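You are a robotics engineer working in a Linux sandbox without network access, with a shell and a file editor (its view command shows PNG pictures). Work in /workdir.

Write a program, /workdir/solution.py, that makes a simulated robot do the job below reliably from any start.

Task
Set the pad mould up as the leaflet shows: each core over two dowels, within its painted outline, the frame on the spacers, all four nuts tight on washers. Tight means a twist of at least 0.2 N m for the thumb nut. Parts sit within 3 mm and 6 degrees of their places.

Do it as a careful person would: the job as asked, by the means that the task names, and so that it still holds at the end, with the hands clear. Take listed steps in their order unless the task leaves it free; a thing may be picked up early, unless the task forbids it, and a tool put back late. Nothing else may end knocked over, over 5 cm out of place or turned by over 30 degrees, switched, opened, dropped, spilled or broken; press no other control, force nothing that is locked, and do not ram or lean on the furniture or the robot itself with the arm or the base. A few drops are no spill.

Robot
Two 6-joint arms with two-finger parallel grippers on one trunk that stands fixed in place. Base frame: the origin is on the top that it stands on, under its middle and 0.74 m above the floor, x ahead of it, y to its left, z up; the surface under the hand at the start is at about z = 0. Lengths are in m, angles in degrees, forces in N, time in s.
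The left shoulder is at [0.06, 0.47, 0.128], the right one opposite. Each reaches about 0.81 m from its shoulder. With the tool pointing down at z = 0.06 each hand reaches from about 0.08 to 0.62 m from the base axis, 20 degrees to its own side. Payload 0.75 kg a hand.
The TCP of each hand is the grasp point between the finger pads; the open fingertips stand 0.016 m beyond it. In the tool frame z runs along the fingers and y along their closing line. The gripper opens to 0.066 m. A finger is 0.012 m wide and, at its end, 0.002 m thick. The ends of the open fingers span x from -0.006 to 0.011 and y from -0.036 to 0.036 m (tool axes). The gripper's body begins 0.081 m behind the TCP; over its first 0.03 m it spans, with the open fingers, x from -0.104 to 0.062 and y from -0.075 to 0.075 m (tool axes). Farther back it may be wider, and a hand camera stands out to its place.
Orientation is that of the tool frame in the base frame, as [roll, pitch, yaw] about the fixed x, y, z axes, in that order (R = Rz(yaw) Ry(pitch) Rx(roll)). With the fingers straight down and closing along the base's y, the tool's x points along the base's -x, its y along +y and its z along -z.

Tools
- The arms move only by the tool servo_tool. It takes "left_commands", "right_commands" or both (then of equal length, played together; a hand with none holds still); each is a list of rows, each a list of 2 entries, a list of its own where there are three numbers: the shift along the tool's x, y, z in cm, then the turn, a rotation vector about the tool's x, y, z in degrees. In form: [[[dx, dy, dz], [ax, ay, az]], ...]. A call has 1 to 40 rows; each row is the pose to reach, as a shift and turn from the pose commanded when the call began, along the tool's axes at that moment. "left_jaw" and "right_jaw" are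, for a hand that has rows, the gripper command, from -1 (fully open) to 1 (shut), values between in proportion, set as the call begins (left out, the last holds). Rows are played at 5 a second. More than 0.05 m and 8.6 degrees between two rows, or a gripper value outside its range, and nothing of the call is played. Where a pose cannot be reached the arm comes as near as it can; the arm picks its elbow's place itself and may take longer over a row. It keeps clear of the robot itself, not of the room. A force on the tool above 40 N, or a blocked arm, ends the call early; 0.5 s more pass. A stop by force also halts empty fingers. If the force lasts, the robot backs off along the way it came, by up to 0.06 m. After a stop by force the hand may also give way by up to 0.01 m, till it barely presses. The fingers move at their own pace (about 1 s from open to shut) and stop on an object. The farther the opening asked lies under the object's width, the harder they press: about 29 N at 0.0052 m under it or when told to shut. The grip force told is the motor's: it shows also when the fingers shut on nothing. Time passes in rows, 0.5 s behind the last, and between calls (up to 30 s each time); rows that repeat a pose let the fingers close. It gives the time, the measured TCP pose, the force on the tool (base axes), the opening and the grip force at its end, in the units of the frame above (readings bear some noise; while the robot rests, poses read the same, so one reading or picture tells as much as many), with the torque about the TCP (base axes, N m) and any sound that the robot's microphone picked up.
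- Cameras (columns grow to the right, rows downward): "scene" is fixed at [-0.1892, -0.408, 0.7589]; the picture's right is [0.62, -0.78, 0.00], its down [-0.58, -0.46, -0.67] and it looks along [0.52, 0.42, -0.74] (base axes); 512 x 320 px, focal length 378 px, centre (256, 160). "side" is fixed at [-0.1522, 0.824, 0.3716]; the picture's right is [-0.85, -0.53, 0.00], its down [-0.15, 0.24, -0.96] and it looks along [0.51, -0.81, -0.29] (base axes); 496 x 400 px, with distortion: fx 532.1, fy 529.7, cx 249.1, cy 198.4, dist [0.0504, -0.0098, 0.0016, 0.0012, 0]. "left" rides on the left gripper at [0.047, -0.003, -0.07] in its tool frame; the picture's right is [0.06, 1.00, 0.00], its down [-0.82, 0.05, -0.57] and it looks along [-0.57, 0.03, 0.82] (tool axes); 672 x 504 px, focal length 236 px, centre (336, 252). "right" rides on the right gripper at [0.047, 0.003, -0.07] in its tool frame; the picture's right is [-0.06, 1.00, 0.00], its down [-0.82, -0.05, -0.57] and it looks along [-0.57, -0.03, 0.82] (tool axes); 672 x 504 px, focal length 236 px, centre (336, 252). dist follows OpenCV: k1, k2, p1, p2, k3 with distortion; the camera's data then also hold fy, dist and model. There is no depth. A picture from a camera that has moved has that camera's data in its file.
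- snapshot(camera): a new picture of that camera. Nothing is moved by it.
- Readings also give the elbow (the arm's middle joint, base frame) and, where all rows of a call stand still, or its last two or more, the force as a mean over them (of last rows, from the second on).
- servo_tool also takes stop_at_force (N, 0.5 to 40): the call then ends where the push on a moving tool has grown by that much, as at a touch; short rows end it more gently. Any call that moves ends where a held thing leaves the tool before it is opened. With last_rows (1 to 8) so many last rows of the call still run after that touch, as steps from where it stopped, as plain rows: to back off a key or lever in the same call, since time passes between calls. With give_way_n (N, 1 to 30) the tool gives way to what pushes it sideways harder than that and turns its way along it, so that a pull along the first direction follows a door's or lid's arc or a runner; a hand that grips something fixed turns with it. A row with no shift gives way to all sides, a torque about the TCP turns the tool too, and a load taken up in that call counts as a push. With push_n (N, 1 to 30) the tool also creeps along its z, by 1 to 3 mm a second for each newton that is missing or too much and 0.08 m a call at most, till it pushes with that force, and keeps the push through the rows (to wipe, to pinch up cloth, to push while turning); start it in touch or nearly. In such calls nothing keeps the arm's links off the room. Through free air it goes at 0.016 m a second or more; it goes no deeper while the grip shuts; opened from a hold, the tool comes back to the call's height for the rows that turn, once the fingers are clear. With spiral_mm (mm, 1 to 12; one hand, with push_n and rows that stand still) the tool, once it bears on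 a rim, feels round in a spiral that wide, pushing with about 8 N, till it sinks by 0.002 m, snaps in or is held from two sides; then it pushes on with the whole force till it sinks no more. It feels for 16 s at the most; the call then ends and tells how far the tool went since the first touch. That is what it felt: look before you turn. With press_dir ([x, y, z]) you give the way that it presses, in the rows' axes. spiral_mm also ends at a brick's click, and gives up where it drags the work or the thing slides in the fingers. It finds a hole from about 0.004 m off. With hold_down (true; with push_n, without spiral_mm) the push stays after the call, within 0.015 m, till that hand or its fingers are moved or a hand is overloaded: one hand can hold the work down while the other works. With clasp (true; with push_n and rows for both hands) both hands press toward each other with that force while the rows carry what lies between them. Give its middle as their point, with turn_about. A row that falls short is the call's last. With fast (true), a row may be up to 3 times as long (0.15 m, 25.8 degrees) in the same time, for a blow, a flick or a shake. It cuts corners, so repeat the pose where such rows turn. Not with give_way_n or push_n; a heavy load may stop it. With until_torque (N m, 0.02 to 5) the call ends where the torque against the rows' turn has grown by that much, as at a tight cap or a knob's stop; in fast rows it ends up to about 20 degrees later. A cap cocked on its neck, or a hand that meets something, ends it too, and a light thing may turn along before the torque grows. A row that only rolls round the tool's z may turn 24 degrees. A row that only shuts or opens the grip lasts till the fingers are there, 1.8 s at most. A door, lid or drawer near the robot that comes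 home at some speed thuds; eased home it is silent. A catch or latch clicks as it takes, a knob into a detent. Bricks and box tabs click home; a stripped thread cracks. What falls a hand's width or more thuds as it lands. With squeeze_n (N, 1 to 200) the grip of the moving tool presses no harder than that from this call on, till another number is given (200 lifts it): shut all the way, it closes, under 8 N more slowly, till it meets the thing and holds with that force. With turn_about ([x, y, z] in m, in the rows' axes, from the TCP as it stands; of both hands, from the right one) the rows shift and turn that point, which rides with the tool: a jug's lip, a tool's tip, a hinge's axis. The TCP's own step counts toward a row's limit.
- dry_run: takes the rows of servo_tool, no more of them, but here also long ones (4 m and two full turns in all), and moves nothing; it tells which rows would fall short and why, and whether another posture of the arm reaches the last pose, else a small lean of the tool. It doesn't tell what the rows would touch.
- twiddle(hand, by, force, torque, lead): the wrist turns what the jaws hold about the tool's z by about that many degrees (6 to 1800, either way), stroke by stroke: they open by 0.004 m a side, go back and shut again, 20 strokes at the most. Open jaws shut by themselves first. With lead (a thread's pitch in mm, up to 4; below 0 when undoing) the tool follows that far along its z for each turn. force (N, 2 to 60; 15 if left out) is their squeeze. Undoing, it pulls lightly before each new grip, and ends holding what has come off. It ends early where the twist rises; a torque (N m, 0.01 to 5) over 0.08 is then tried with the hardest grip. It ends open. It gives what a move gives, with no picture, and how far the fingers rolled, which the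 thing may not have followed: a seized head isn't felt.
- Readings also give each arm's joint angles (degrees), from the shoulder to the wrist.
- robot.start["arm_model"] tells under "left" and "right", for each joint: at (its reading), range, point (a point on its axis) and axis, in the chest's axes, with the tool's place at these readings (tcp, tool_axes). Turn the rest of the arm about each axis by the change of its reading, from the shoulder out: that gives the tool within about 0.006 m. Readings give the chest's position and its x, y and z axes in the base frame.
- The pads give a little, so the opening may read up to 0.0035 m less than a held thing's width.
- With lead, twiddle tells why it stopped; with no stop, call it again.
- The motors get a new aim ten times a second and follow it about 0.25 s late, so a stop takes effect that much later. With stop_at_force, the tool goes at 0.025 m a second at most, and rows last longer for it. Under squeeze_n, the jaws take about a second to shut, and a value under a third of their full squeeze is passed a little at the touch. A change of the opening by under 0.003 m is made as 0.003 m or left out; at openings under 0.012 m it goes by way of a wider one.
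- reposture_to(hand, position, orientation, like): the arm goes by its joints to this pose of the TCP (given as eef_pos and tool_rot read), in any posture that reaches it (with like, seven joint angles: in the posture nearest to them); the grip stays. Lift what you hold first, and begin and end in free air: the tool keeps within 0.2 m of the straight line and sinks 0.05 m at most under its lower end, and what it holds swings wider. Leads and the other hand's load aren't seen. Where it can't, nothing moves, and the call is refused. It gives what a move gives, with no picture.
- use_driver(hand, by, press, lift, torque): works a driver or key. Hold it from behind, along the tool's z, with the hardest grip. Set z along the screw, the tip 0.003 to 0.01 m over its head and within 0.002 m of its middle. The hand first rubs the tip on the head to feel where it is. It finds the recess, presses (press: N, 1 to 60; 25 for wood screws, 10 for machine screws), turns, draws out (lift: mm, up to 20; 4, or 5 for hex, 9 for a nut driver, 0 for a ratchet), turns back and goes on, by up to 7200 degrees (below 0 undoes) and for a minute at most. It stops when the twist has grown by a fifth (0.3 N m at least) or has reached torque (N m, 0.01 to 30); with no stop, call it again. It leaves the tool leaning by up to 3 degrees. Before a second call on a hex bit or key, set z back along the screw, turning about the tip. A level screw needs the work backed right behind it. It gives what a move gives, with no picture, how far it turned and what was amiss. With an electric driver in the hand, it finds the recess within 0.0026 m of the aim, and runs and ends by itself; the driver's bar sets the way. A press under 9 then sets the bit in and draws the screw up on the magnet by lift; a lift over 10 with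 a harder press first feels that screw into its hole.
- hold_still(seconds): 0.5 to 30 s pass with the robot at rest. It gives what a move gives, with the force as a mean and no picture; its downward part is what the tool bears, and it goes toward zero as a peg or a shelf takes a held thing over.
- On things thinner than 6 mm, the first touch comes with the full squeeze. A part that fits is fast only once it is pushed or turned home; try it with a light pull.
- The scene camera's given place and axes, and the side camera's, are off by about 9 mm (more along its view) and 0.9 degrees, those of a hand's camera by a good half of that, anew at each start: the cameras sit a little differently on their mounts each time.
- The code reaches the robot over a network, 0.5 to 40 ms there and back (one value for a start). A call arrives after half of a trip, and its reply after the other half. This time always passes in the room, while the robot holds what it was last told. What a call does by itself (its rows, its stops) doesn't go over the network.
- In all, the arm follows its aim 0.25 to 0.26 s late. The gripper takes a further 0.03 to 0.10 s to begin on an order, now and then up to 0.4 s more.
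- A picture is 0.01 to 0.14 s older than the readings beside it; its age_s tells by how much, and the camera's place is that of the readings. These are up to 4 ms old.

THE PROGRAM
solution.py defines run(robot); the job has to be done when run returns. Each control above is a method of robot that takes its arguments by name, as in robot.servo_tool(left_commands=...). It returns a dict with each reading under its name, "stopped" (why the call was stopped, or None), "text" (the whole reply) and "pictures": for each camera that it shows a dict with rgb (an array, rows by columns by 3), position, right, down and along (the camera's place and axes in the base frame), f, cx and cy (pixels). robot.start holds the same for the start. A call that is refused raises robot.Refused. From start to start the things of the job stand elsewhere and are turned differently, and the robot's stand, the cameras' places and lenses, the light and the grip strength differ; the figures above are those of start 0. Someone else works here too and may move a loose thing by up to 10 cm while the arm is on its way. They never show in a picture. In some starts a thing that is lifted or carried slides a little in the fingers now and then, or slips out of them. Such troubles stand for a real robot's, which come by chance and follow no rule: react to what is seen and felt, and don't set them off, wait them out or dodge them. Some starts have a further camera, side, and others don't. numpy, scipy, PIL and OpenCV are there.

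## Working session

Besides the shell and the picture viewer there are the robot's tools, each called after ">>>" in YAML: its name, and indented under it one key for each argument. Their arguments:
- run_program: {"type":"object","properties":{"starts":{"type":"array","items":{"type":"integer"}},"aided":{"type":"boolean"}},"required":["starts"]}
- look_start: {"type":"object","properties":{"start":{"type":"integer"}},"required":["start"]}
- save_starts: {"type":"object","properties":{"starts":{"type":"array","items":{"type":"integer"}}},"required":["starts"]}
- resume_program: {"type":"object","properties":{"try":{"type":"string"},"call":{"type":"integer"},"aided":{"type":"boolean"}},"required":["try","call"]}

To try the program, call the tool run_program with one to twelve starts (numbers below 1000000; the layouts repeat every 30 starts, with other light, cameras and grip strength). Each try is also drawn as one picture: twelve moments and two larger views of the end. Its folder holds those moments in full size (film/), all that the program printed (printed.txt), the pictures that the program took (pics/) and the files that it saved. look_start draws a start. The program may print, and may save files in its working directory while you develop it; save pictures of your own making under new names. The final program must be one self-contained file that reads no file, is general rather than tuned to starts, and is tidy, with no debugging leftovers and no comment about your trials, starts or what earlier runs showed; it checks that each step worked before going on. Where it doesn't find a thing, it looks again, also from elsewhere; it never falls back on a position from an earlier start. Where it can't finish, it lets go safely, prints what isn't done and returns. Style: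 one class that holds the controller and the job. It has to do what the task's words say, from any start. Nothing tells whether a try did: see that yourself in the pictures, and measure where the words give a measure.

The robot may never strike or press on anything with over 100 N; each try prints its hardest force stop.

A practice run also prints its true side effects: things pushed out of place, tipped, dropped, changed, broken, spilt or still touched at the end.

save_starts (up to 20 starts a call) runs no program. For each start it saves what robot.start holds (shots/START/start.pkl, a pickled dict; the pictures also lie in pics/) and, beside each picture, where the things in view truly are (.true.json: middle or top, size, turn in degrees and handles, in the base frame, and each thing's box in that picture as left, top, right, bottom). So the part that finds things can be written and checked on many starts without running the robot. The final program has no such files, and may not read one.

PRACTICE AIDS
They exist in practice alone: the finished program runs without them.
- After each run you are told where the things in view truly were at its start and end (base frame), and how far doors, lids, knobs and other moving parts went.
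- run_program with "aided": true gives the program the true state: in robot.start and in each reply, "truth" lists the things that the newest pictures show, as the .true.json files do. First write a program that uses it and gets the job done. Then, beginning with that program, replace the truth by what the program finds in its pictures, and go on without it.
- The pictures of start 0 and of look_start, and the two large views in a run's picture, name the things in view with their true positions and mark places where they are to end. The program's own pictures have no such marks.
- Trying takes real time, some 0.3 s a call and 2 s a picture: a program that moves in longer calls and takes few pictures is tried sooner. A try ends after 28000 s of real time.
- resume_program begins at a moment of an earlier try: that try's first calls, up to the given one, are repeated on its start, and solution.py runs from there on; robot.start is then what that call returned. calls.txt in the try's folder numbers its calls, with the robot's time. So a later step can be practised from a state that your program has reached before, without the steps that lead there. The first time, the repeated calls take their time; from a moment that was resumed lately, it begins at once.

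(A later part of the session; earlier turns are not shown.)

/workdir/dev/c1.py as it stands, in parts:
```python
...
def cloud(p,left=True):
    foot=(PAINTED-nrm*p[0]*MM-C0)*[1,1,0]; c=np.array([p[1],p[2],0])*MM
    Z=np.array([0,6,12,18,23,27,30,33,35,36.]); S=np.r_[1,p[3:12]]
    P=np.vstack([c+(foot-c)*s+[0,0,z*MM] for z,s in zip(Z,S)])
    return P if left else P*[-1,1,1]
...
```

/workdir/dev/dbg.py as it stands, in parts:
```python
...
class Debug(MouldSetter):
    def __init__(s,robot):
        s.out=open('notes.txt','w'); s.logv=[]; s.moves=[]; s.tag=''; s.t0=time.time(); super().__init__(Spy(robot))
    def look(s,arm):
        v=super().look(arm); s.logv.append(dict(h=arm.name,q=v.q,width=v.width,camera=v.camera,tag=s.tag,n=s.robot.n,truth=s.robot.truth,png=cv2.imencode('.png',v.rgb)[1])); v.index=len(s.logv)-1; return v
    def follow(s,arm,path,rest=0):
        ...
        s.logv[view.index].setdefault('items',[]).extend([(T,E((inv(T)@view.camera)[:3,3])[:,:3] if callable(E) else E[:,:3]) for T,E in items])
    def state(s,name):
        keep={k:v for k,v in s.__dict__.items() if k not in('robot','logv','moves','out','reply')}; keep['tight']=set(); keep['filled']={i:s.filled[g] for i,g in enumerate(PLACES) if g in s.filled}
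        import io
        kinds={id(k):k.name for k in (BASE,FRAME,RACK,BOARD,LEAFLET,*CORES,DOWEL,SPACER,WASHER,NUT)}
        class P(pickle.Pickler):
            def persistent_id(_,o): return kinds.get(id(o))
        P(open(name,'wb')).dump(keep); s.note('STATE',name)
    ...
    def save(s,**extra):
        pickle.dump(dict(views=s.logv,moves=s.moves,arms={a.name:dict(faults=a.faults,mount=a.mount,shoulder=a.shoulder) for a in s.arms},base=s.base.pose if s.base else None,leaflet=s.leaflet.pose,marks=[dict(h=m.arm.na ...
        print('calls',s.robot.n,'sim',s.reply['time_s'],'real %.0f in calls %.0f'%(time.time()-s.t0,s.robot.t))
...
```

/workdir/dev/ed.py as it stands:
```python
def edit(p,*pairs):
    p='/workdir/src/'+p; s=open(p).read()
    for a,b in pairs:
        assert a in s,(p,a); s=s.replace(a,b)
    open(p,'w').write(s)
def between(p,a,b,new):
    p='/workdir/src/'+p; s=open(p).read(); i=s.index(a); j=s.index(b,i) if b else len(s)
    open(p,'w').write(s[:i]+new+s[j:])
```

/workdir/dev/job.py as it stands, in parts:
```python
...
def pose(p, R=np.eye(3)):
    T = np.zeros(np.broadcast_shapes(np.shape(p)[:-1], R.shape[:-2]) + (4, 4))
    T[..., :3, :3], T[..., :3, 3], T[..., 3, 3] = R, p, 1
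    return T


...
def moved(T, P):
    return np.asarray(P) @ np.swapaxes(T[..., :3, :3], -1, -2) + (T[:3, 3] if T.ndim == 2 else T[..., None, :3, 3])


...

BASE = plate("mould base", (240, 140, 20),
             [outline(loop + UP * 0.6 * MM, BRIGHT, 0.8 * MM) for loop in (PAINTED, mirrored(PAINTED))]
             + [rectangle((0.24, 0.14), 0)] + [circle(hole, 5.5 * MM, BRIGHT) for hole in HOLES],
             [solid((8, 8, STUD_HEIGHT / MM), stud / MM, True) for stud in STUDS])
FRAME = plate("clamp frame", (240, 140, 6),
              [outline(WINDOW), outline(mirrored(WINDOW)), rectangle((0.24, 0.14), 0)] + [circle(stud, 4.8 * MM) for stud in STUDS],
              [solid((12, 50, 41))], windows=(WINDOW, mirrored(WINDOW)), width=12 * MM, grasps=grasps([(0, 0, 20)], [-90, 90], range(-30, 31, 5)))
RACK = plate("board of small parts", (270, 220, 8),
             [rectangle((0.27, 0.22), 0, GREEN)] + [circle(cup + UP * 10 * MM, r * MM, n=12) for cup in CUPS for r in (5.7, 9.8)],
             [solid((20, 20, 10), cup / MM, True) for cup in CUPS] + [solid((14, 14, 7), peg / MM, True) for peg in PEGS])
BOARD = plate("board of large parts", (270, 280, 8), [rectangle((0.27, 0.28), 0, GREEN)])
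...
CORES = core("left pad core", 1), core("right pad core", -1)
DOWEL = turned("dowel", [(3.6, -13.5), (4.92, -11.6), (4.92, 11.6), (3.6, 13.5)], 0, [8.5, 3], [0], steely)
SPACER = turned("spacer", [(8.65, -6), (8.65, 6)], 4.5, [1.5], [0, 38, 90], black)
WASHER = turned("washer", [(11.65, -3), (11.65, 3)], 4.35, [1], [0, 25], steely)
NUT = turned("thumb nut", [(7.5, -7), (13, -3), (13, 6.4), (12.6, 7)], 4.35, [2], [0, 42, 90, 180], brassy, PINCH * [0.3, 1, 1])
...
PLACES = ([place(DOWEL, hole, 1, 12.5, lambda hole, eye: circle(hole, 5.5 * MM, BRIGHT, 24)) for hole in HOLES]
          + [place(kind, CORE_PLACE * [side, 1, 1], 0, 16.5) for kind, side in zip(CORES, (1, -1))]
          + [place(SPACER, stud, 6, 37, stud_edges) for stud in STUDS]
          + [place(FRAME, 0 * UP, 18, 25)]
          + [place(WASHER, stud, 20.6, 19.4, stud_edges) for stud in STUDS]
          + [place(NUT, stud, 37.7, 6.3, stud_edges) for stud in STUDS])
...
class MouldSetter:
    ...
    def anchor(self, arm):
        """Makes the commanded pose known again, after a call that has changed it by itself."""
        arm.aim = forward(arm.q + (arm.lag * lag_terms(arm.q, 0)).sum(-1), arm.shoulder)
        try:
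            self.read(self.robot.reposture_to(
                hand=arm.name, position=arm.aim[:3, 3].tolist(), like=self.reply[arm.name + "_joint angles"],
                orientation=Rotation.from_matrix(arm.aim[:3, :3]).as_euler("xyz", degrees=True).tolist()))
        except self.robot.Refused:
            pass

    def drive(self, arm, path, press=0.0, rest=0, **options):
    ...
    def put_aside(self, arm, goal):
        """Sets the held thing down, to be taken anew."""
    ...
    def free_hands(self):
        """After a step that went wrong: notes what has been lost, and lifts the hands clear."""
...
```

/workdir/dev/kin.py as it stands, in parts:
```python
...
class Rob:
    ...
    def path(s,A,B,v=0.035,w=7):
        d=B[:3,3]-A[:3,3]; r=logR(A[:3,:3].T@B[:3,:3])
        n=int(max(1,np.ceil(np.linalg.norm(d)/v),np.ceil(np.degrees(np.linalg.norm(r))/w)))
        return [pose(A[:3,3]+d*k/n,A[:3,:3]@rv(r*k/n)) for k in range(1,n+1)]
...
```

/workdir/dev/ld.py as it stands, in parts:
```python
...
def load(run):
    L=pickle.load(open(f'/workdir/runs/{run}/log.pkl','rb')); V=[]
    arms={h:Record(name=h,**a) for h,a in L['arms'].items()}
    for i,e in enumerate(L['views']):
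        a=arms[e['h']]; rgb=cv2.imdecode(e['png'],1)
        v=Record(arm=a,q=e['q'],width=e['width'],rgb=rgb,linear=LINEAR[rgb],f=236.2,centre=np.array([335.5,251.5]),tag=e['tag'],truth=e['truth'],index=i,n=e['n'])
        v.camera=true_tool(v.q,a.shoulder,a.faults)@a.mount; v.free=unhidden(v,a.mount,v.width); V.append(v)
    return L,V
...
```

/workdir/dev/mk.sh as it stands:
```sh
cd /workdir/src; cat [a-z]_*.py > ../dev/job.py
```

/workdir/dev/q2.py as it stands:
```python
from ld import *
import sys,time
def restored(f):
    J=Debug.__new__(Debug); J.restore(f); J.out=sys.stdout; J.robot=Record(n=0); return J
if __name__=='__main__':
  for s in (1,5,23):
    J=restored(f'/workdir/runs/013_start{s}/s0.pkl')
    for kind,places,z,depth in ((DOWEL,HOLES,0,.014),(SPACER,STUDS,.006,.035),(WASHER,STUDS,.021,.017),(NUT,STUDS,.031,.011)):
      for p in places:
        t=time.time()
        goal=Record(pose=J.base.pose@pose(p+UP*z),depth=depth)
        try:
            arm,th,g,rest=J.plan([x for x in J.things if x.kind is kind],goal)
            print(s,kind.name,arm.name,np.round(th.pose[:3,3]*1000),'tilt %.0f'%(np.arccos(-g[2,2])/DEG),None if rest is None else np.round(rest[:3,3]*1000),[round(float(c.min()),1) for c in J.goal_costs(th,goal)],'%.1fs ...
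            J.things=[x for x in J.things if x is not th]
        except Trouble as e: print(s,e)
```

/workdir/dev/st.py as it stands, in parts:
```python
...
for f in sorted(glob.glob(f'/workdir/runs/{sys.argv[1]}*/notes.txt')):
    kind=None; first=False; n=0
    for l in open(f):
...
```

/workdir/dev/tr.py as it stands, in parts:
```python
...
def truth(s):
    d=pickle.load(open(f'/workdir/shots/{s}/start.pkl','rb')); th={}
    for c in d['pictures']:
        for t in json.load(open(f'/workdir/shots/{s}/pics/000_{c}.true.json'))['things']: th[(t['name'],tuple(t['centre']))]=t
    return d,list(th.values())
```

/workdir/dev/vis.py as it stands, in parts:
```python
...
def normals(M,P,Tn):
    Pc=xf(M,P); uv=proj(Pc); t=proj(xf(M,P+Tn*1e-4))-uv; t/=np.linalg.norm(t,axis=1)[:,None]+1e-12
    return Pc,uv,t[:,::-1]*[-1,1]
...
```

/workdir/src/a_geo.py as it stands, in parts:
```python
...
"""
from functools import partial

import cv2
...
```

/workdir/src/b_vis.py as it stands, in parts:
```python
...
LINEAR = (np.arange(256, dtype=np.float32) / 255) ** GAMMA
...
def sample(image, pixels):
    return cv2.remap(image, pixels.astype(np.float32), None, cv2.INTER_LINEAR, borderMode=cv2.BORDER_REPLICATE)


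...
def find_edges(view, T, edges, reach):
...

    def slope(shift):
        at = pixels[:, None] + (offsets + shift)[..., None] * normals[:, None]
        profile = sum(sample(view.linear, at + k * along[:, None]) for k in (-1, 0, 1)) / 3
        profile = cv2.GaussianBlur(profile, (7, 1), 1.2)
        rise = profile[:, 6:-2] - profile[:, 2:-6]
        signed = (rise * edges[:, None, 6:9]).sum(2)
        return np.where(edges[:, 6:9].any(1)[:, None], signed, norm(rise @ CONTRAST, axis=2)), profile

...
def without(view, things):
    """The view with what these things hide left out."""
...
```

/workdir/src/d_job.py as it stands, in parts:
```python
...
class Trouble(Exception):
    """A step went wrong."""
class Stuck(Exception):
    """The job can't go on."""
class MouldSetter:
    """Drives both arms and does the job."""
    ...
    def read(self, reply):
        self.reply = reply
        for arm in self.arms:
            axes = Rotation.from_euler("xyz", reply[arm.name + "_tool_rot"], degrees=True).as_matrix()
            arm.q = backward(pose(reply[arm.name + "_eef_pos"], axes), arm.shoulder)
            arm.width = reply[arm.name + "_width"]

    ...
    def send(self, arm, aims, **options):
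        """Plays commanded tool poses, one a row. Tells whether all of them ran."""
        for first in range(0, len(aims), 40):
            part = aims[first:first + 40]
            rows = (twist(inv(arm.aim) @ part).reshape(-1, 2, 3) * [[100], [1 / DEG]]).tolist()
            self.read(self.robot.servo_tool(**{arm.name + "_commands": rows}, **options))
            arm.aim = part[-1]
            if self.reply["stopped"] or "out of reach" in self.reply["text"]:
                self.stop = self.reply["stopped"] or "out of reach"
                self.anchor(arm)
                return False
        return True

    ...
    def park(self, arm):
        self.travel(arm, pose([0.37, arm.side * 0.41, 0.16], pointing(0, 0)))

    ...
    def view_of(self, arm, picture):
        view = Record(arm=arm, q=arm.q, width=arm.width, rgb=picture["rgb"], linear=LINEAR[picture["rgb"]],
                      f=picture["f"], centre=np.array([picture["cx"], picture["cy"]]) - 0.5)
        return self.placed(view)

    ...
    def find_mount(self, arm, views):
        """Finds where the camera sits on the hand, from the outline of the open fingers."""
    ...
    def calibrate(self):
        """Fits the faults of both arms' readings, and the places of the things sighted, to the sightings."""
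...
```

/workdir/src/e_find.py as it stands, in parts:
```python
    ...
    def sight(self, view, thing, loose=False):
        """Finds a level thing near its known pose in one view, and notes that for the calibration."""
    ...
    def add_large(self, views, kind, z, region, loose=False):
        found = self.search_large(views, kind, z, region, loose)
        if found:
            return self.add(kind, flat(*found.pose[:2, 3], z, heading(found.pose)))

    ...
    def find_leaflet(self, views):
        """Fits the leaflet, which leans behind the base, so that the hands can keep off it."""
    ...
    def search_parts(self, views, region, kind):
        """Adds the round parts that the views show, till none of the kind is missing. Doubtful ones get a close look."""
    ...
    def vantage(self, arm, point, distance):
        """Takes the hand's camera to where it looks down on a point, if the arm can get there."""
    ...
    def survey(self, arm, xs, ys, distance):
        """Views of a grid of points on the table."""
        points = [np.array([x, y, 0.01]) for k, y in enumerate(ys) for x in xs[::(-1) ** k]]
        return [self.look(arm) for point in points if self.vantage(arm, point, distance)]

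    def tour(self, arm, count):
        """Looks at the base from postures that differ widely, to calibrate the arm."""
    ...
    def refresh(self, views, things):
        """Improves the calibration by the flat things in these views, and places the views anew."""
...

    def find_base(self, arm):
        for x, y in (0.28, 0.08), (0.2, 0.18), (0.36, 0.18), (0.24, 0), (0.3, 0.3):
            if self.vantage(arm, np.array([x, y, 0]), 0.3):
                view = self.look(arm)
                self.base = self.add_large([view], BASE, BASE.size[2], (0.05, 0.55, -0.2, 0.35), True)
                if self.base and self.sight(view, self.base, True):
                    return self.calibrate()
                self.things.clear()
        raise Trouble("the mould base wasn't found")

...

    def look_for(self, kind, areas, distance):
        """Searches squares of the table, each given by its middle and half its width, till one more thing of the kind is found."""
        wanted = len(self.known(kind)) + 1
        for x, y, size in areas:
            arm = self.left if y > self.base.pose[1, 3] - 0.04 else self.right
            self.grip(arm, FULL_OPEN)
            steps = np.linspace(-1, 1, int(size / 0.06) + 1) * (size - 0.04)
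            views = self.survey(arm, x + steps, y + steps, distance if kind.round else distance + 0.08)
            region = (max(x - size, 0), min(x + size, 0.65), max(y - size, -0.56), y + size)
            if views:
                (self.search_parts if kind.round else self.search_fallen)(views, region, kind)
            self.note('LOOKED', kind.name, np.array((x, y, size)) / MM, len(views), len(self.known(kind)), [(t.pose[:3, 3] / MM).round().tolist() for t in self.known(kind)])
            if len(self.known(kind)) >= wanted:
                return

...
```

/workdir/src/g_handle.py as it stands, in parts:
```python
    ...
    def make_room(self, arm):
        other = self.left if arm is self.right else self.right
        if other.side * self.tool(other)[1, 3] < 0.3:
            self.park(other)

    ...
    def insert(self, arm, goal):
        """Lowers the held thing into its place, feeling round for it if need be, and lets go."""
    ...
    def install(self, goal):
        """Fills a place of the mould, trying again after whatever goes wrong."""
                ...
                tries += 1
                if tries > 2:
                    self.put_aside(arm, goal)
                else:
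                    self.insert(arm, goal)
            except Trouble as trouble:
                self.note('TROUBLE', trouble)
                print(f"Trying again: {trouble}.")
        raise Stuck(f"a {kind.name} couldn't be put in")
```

```bash
cd /workdir/dev; ls ../runs/029_start33/pics | sed -n '1,12p' | tr '\n' ' '; python - <<'E'
import pickle
L=pickle.load(open('/workdir/runs/029_start33/log.pkl','rb')); print([(e['n'],e['h']) for e in L['views'][:6]])
E
grep -n "linear" ../src/*.py | cut -c1-170; python -c "
from PIL import Image
im=Image.open('/workdir/runs/029_start46/film.png'); print(im.size); w,h=im.size; im.crop((0,int(h*.55),w,h)).save('/workdir/v/t.png')"
```

```text
000_left.json 000_left.png 000_right.json 000_right.png 000_scene.json 000_scene.png 000_side.json 000_side.png 003_left.json 003_left.png 006_left.json 006_left.png [(3, 'left'), (5, 'left'), (7, 'left'), (9, 'left'), (11, 'left'), (13, 'left')]
../src/b_vis.py:73:        profile = sum(sample(view.linear, at + k * along[:, None]) for k in (-1, 0, 1)) / 3
../src/d_job.py:210:        view = Record(arm=arm, q=arm.q, width=arm.width, rgb=picture["rgb"], linear=LINEAR[picture["rgb"]],
../src/d_job.py:233:        view = Record(rgb=rgb, linear=LINEAR[rgb], f=views[0].f, centre=views[0].centre, camera=np.eye(4),
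../src/d_job.py:235:        shade = cv2.GaussianBlur(np.minimum(view.linear.mean(2) ** (1 / GAMMA), 0.3), (0, 0), 2)
(1280, 1000)
```

View /workdir/v/t.png

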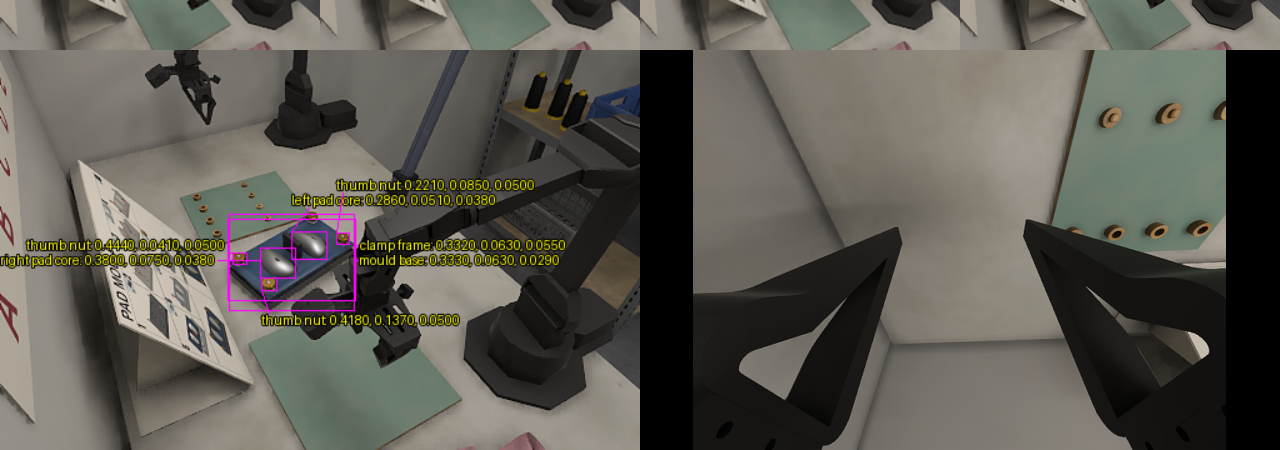

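```bash
cd /workdir/dev; cat > q20.py <<'E'
from q2 import *; from q9 import offset; import glob,re
for f in sorted(glob.glob(f'/workdir/runs/{sys.argv[1]}*/s0.pkl')):
    run=f.split('/')[3]; J=restored(f); s=int(run.split('start')[1])%30
    from tr import truth
    th=truth(s)[1]; d=(J.base.pose[:3,3]-[t for t in th if t['name']=='mould base'][0]['centre'])*[1,1,0]; out=[]
    for u in th:
        c=[norm((moved(t.pose,(t.kind.cloud.min(0)+t.kind.cloud.max(0))/2)-d-u['centre'])[:2]) for t in J.things if t.kind.name in u['name']]
        if (not c or min(c)>.007) and any(k in u['name'] for k in('core','frame','dowel','spacer','washer','nut')): out.append((u['name'],round(min(c or [9])*1e3)))
    first=False; sl=[]
    for l in open(f.replace('s0.pkl','notes.txt')):
        w=l.split()
        if w[1]=='PICK': first=True; k=w[2]
        if w[1]=='in':
            x=np.array(l[l.index('[')+1:l.index(']')].split(),float)
            if not first and norm(x/[1,1,1,3,3,3])>1.3: sl.append((w[0],k,w[3],x.tolist()))
            first=False
    print(run,out,sl)
E
python q20.py 02[279]
```

```text
022_start2 [] [('239', 'left', '0.73', [-1.0, -0.1, 0.9, 0.3, -2.4, 0.0]), ('772', 'thumb', '0.72', [2.3, 0.1, -3.3, -0.0, 1.0, -0.0]), ('909', 'thumb', '0.81', [1.9, -0.0, -2.5, -0.0, 1.7, 0.0])]
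022_start3 [('dowel pin', 141)] []
022_start4 [('clamp frame', 304)] []
027_start0 [('left pad core', 10), ('right pad core', 9), ('dowel pin', 150)] []
027_start1 [] [('153', 'dowel', '0.57', [-1.8, 0.0, 3.8, -0.0, 0.8, 0.0])]
027_start3 [] []
027_start4 [] [('444', 'spacer', '0.81', [-1.2, 0.0, 0.0, 0.0, 1.7, -0.0]), ('666', 'washer', '0.86', [-1.8, 0.1, -0.2, 0.0, -24.6, -0.0])]
027_start5 [] []
027_start6 [('left pad core', 8), ('right pad core', 8)] []
027_start7 [] []
027_start8 [('left pad core', 8), ('right pad core', 9000)] []
029_start33 [] []
029_start39 [] []
029_start46 [] []
```

```bash
cd /workdir/dev && cat > e1.py <<'E'
from ed import *
edit('b_vis.py',
("""    def slope(shift):
        at = pixels[:, None] + (offsets + shift)[..., None] * normals[:, None]
        profile = sum(sample(view.linear, at""","""    corner = np.maximum(pixels.min(0) - 25, 0).astype(int)
    light = cv2.LUT(view.rgb[corner[1]:int(pixels[:, 1].max()) + 25, corner[0]:int(pixels[:, 0].max()) + 25], LINEAR)

    def slope(shift):
        at = pixels[:, None] - corner + (offsets + shift)[..., None] * normals[:, None]
        profile = sum(sample(light, at"""))
edit('d_job.py',
("""rgb=picture["rgb"], linear=LINEAR[picture["rgb"]],
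                      f=picture""","""rgb=np.asarray(picture["rgb"], np.uint8),
                      f=picture"""),
("rgb=rgb, linear=LINEAR[rgb], f=","rgb=rgb, f="),("np.minimum(view.linear.mean(2) **","np.minimum(LINEAR[rgb].mean(2) **"),
("""            self.read(self.robot.servo_tool(**{arm.name + "_commands": rows}, **options))
""","""            try:
                self.read(self.robot.servo_tool(**{arm.name + "_commands": rows}, **options))
            except self.robot.Refused as refusal:
                raise Trouble(f"a move was refused: {refusal}") from None
"""))
between('e_find.py','    def find_base(','    def look_for(','''    def find_base(self):
        """Finds the mould base with the left hand's camera, or failing that with the right one's."""
        for arm in self.arms:
            self.make_room(arm)
            for x, y in (0.28, 0.08), (0.2, 0.18), (0.36, 0.18), (0.24, 0), (0.36, -0.05), (0.3, 0.3), (0.3, -0.2):
                if self.vantage(arm, np.array([x, y, 0]), 0.3):
                    view = self.look(arm)
                    self.base = self.add_large([view], BASE, BASE.size[2], (0.05, 0.55, y - 0.28, y + 0.28), True)
                    if self.base and self.sight(view, self.base, True):
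                        return self.calibrate()
                    self.things.clear()
        raise Stuck("the mould base can't be found")

    def find_large_parts(self):
        views = self.survey(self.left, [0.16, 0.26, 0.36, 0.46], [0.24, 0.36, 0.48], 0.24)
        aside, region = [without(view, [self.base]) for view in views], (0.1, 0.6, 0.1, 0.65)
        board = self.add_large(aside, BOARD, BOARD.rise, (0.15, 0.55, 0.15, 0.6))
        frame = self.add_large(aside, FRAME, BOARD.rise + FRAME.rise, region)
        views = self.refresh(views, [self.base, board, frame])
        for kind in CORES:
            self.add_large([without(view, [self.base]) for view in views], kind, BOARD.rise, region)

    def find_small_parts(self):
        views = self.survey(self.right, [0.26, 0.4], [-0.12, -0.3], 0.28)
        rack = self.add_large(views, RACK, RACK.rise, (0.15, 0.55, -0.45, 0))
        self.refresh(views, [rack])
        x, y = rack.pose[:2, 3] if rack else (0.36, -0.22)
        views = self.survey(self.right, x + np.arange(-0.26, 0.15, 0.08), y + np.array([0.115, 0, -0.115]), 0.19)
        views = self.refresh(views, [rack, self.base])
        for kind in NUT, WASHER, SPACER, DOWEL:
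            self.search_parts([without(view, [self.base]) for view in views], (0.02, x + 0.2, y - 0.26, y + 0.24), kind)
        self.refresh(views, [thing for thing in self.things if thing.kind.round and thing.pose[2, 2] > 0.999])

    def get_bearings(self):
        """Calibrates each arm and its camera on the mould base, and finds the things on its side of the table."""
        first = [self.view_of(arm, self.robot.start["pictures"][arm.name]) for arm in self.arms]
        for view in first:
            self.find_mount(view.arm, [view])
        self.park(self.right)
        self.find_base()
        for arm, view, find_parts in zip(self.arms, first, (self.find_large_parts, self.find_small_parts)):
            self.tag = "tour"
            self.make_room(arm)
            views = self.tour(arm, 8)
            self.find_mount(arm, views + [view])
            views = self.refresh(views, [])
            if arm is self.left:
                self.find_leaflet(views)
            self.tag = "large" if arm is self.left else "parts"
            find_parts()
            if arm is self.left:
                self.park(arm)

''')
edit('g_handle.py',("""        raise Stuck(f"a {kind.name} couldn't be put in")
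""","""        raise Stuck(f"a {kind.name} couldn't be put in")

    def withdraw(self, goal):
        \"\"\"Sets down whatever is still held, and takes both hands clear of the mould.\"\"\"
        for action in [self.free_hands] + [partial(self.put_aside, arm, goal) for arm in self.arms if arm.load] + [
                partial(self.park, arm) for arm in self.arms]:
            try:
                action()
            except Trouble as trouble:
                print(f"While withdrawing: {trouble}.")

    def work(self):
        \"\"\"Does the job stage by stage, and looks each stage over before the next one covers it.\"\"\"
        goal = None
        try:
            self.get_bearings()
            self.state("s0.pkl")
            for _, stage in groupby(PLACES, lambda goal: goal.kind):
                stage = list(stage)
                for goal in stage + stage[:-1]:
                    self.install(goal)
                    self.state("p%d.pkl" % PLACES.index(goal), True)
            print("The mould is set up.")
        except (Trouble, Stuck) as error:
            undone = Counter(goal.kind.name for goal in PLACES if goal not in (self.tight if goal.kind is NUT else self.filled))
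            print(f"Giving up: {error}. Not done: " + ", ".join(f"{count} x {name}" for name, count in undone.items()) + ".")
        self.withdraw(goal)


def run(robot):
    MouldSetter(robot).work()
"""))
edit('a_geo.py',("from functools import partial\n","from collections import Counter\nfrom functools import partial\nfrom itertools import groupby\n"))
s=open('dbg.py').read()
s=s.replace("png=cv2.imencode('.png',v.rgb)[1]","png=None").replace("def state(s,name):\n","def state(s,name,once=False):\n        import os\n        if once and os.path.exists(name): return\n")
open('dbg.py','w').write(s)
s=open('ld.py').read()
s=s.replace("    for i,e in enumerate(L['views']):\n        a=arms[e['h']]; rgb=cv2.imdecode(e['png'],1)","    import glob\n    P=sorted((p for p in glob.glob(f'/workdir/runs/{run}/pics/*.png') if '/000_' not in p),key=lambda p:int(p.split('/')[-1].split('_')[0]))[-len(L['views']):]\n    for i,e in enumerate(L['views']):\n        a=arms[e['h']]; rgb=cv2.imdecode(e['png'],1) if e['png'] is not None else cv2.imread(P[i])[...,::-1].copy()").replace("linear=LINEAR[rgb],","")
open('ld.py','w').write(s)
s=open('st.py').read().replace("kind=None;","kind='-';"); open('st.py','w').write(s)
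E
python e1.py && sh mk.sh; cat > full.py <<'E'
import sys; sys.path.insert(0,'/workdir/dev')
from dbg import *
def run(robot):
    J=Debug(robot)
    try: J.work()
    finally: J.save()
E
python - <<'E'
import pickle,glob,cv2,numpy as np
L=pickle.load(open('/workdir/runs/029_start33/log.pkl','rb')); P=sorted((p for p in glob.glob('/workdir/runs/029_start33/pics/*.png') if '/000_' not in p),key=lambda p:int(p.split('/')[-1].split('_')[0]))
print(len(P),len(L['views']),[np.abs(cv2.imread(P[i])[...,::-1].astype(int)-cv2.imdecode(L['views'][i]['png'],1)).max() for i in (0,50,-1)])
E
sed -i 's/,linear=LINEAR\[v\[.rgb.\]\]//' q17.py; python q19.py | tail -5
```

```text
161 161 [np.int64(0), np.int64(0), np.int64(0)]
views 18 171 MB now 156
thumb nut 12.6s 269 MB now 160
washer 9.5s 269 MB now 160
spacer 11.6s 270 MB now 160
dowel 6.7s 270 MB now 161
```

```bash
cd /workdir/dev && cat > e1.py <<'E'
from ed import *
between('g_handle.py','        for action in [self.free_hands]','    def work(','''        for arm in self.arms:
            with suppress(Trouble):
                self.free_hands()
                if arm.load:
                    self.put_aside(arm, goal)
        for arm in self.arms:
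            with suppress(Trouble):
                self.park(arm)

''')
edit('a_geo.py',("from functools import partial\n","from contextlib import suppress\nfrom functools import partial\n"))
edit('d_job.py',("""        try:
            self.read(self.robot.reposture_to(""","""        with suppress(self.robot.Refused):
            self.read(self.robot.reposture_to("""),("""        except self.robot.Refused:
            pass
""",""))
E
python e1.py && sh mk.sh && python -c "import dbg" && cp full.py ../solution.py; python -m pyflakes job.py 2>/dev/null | head
```

```text
(no output)
```

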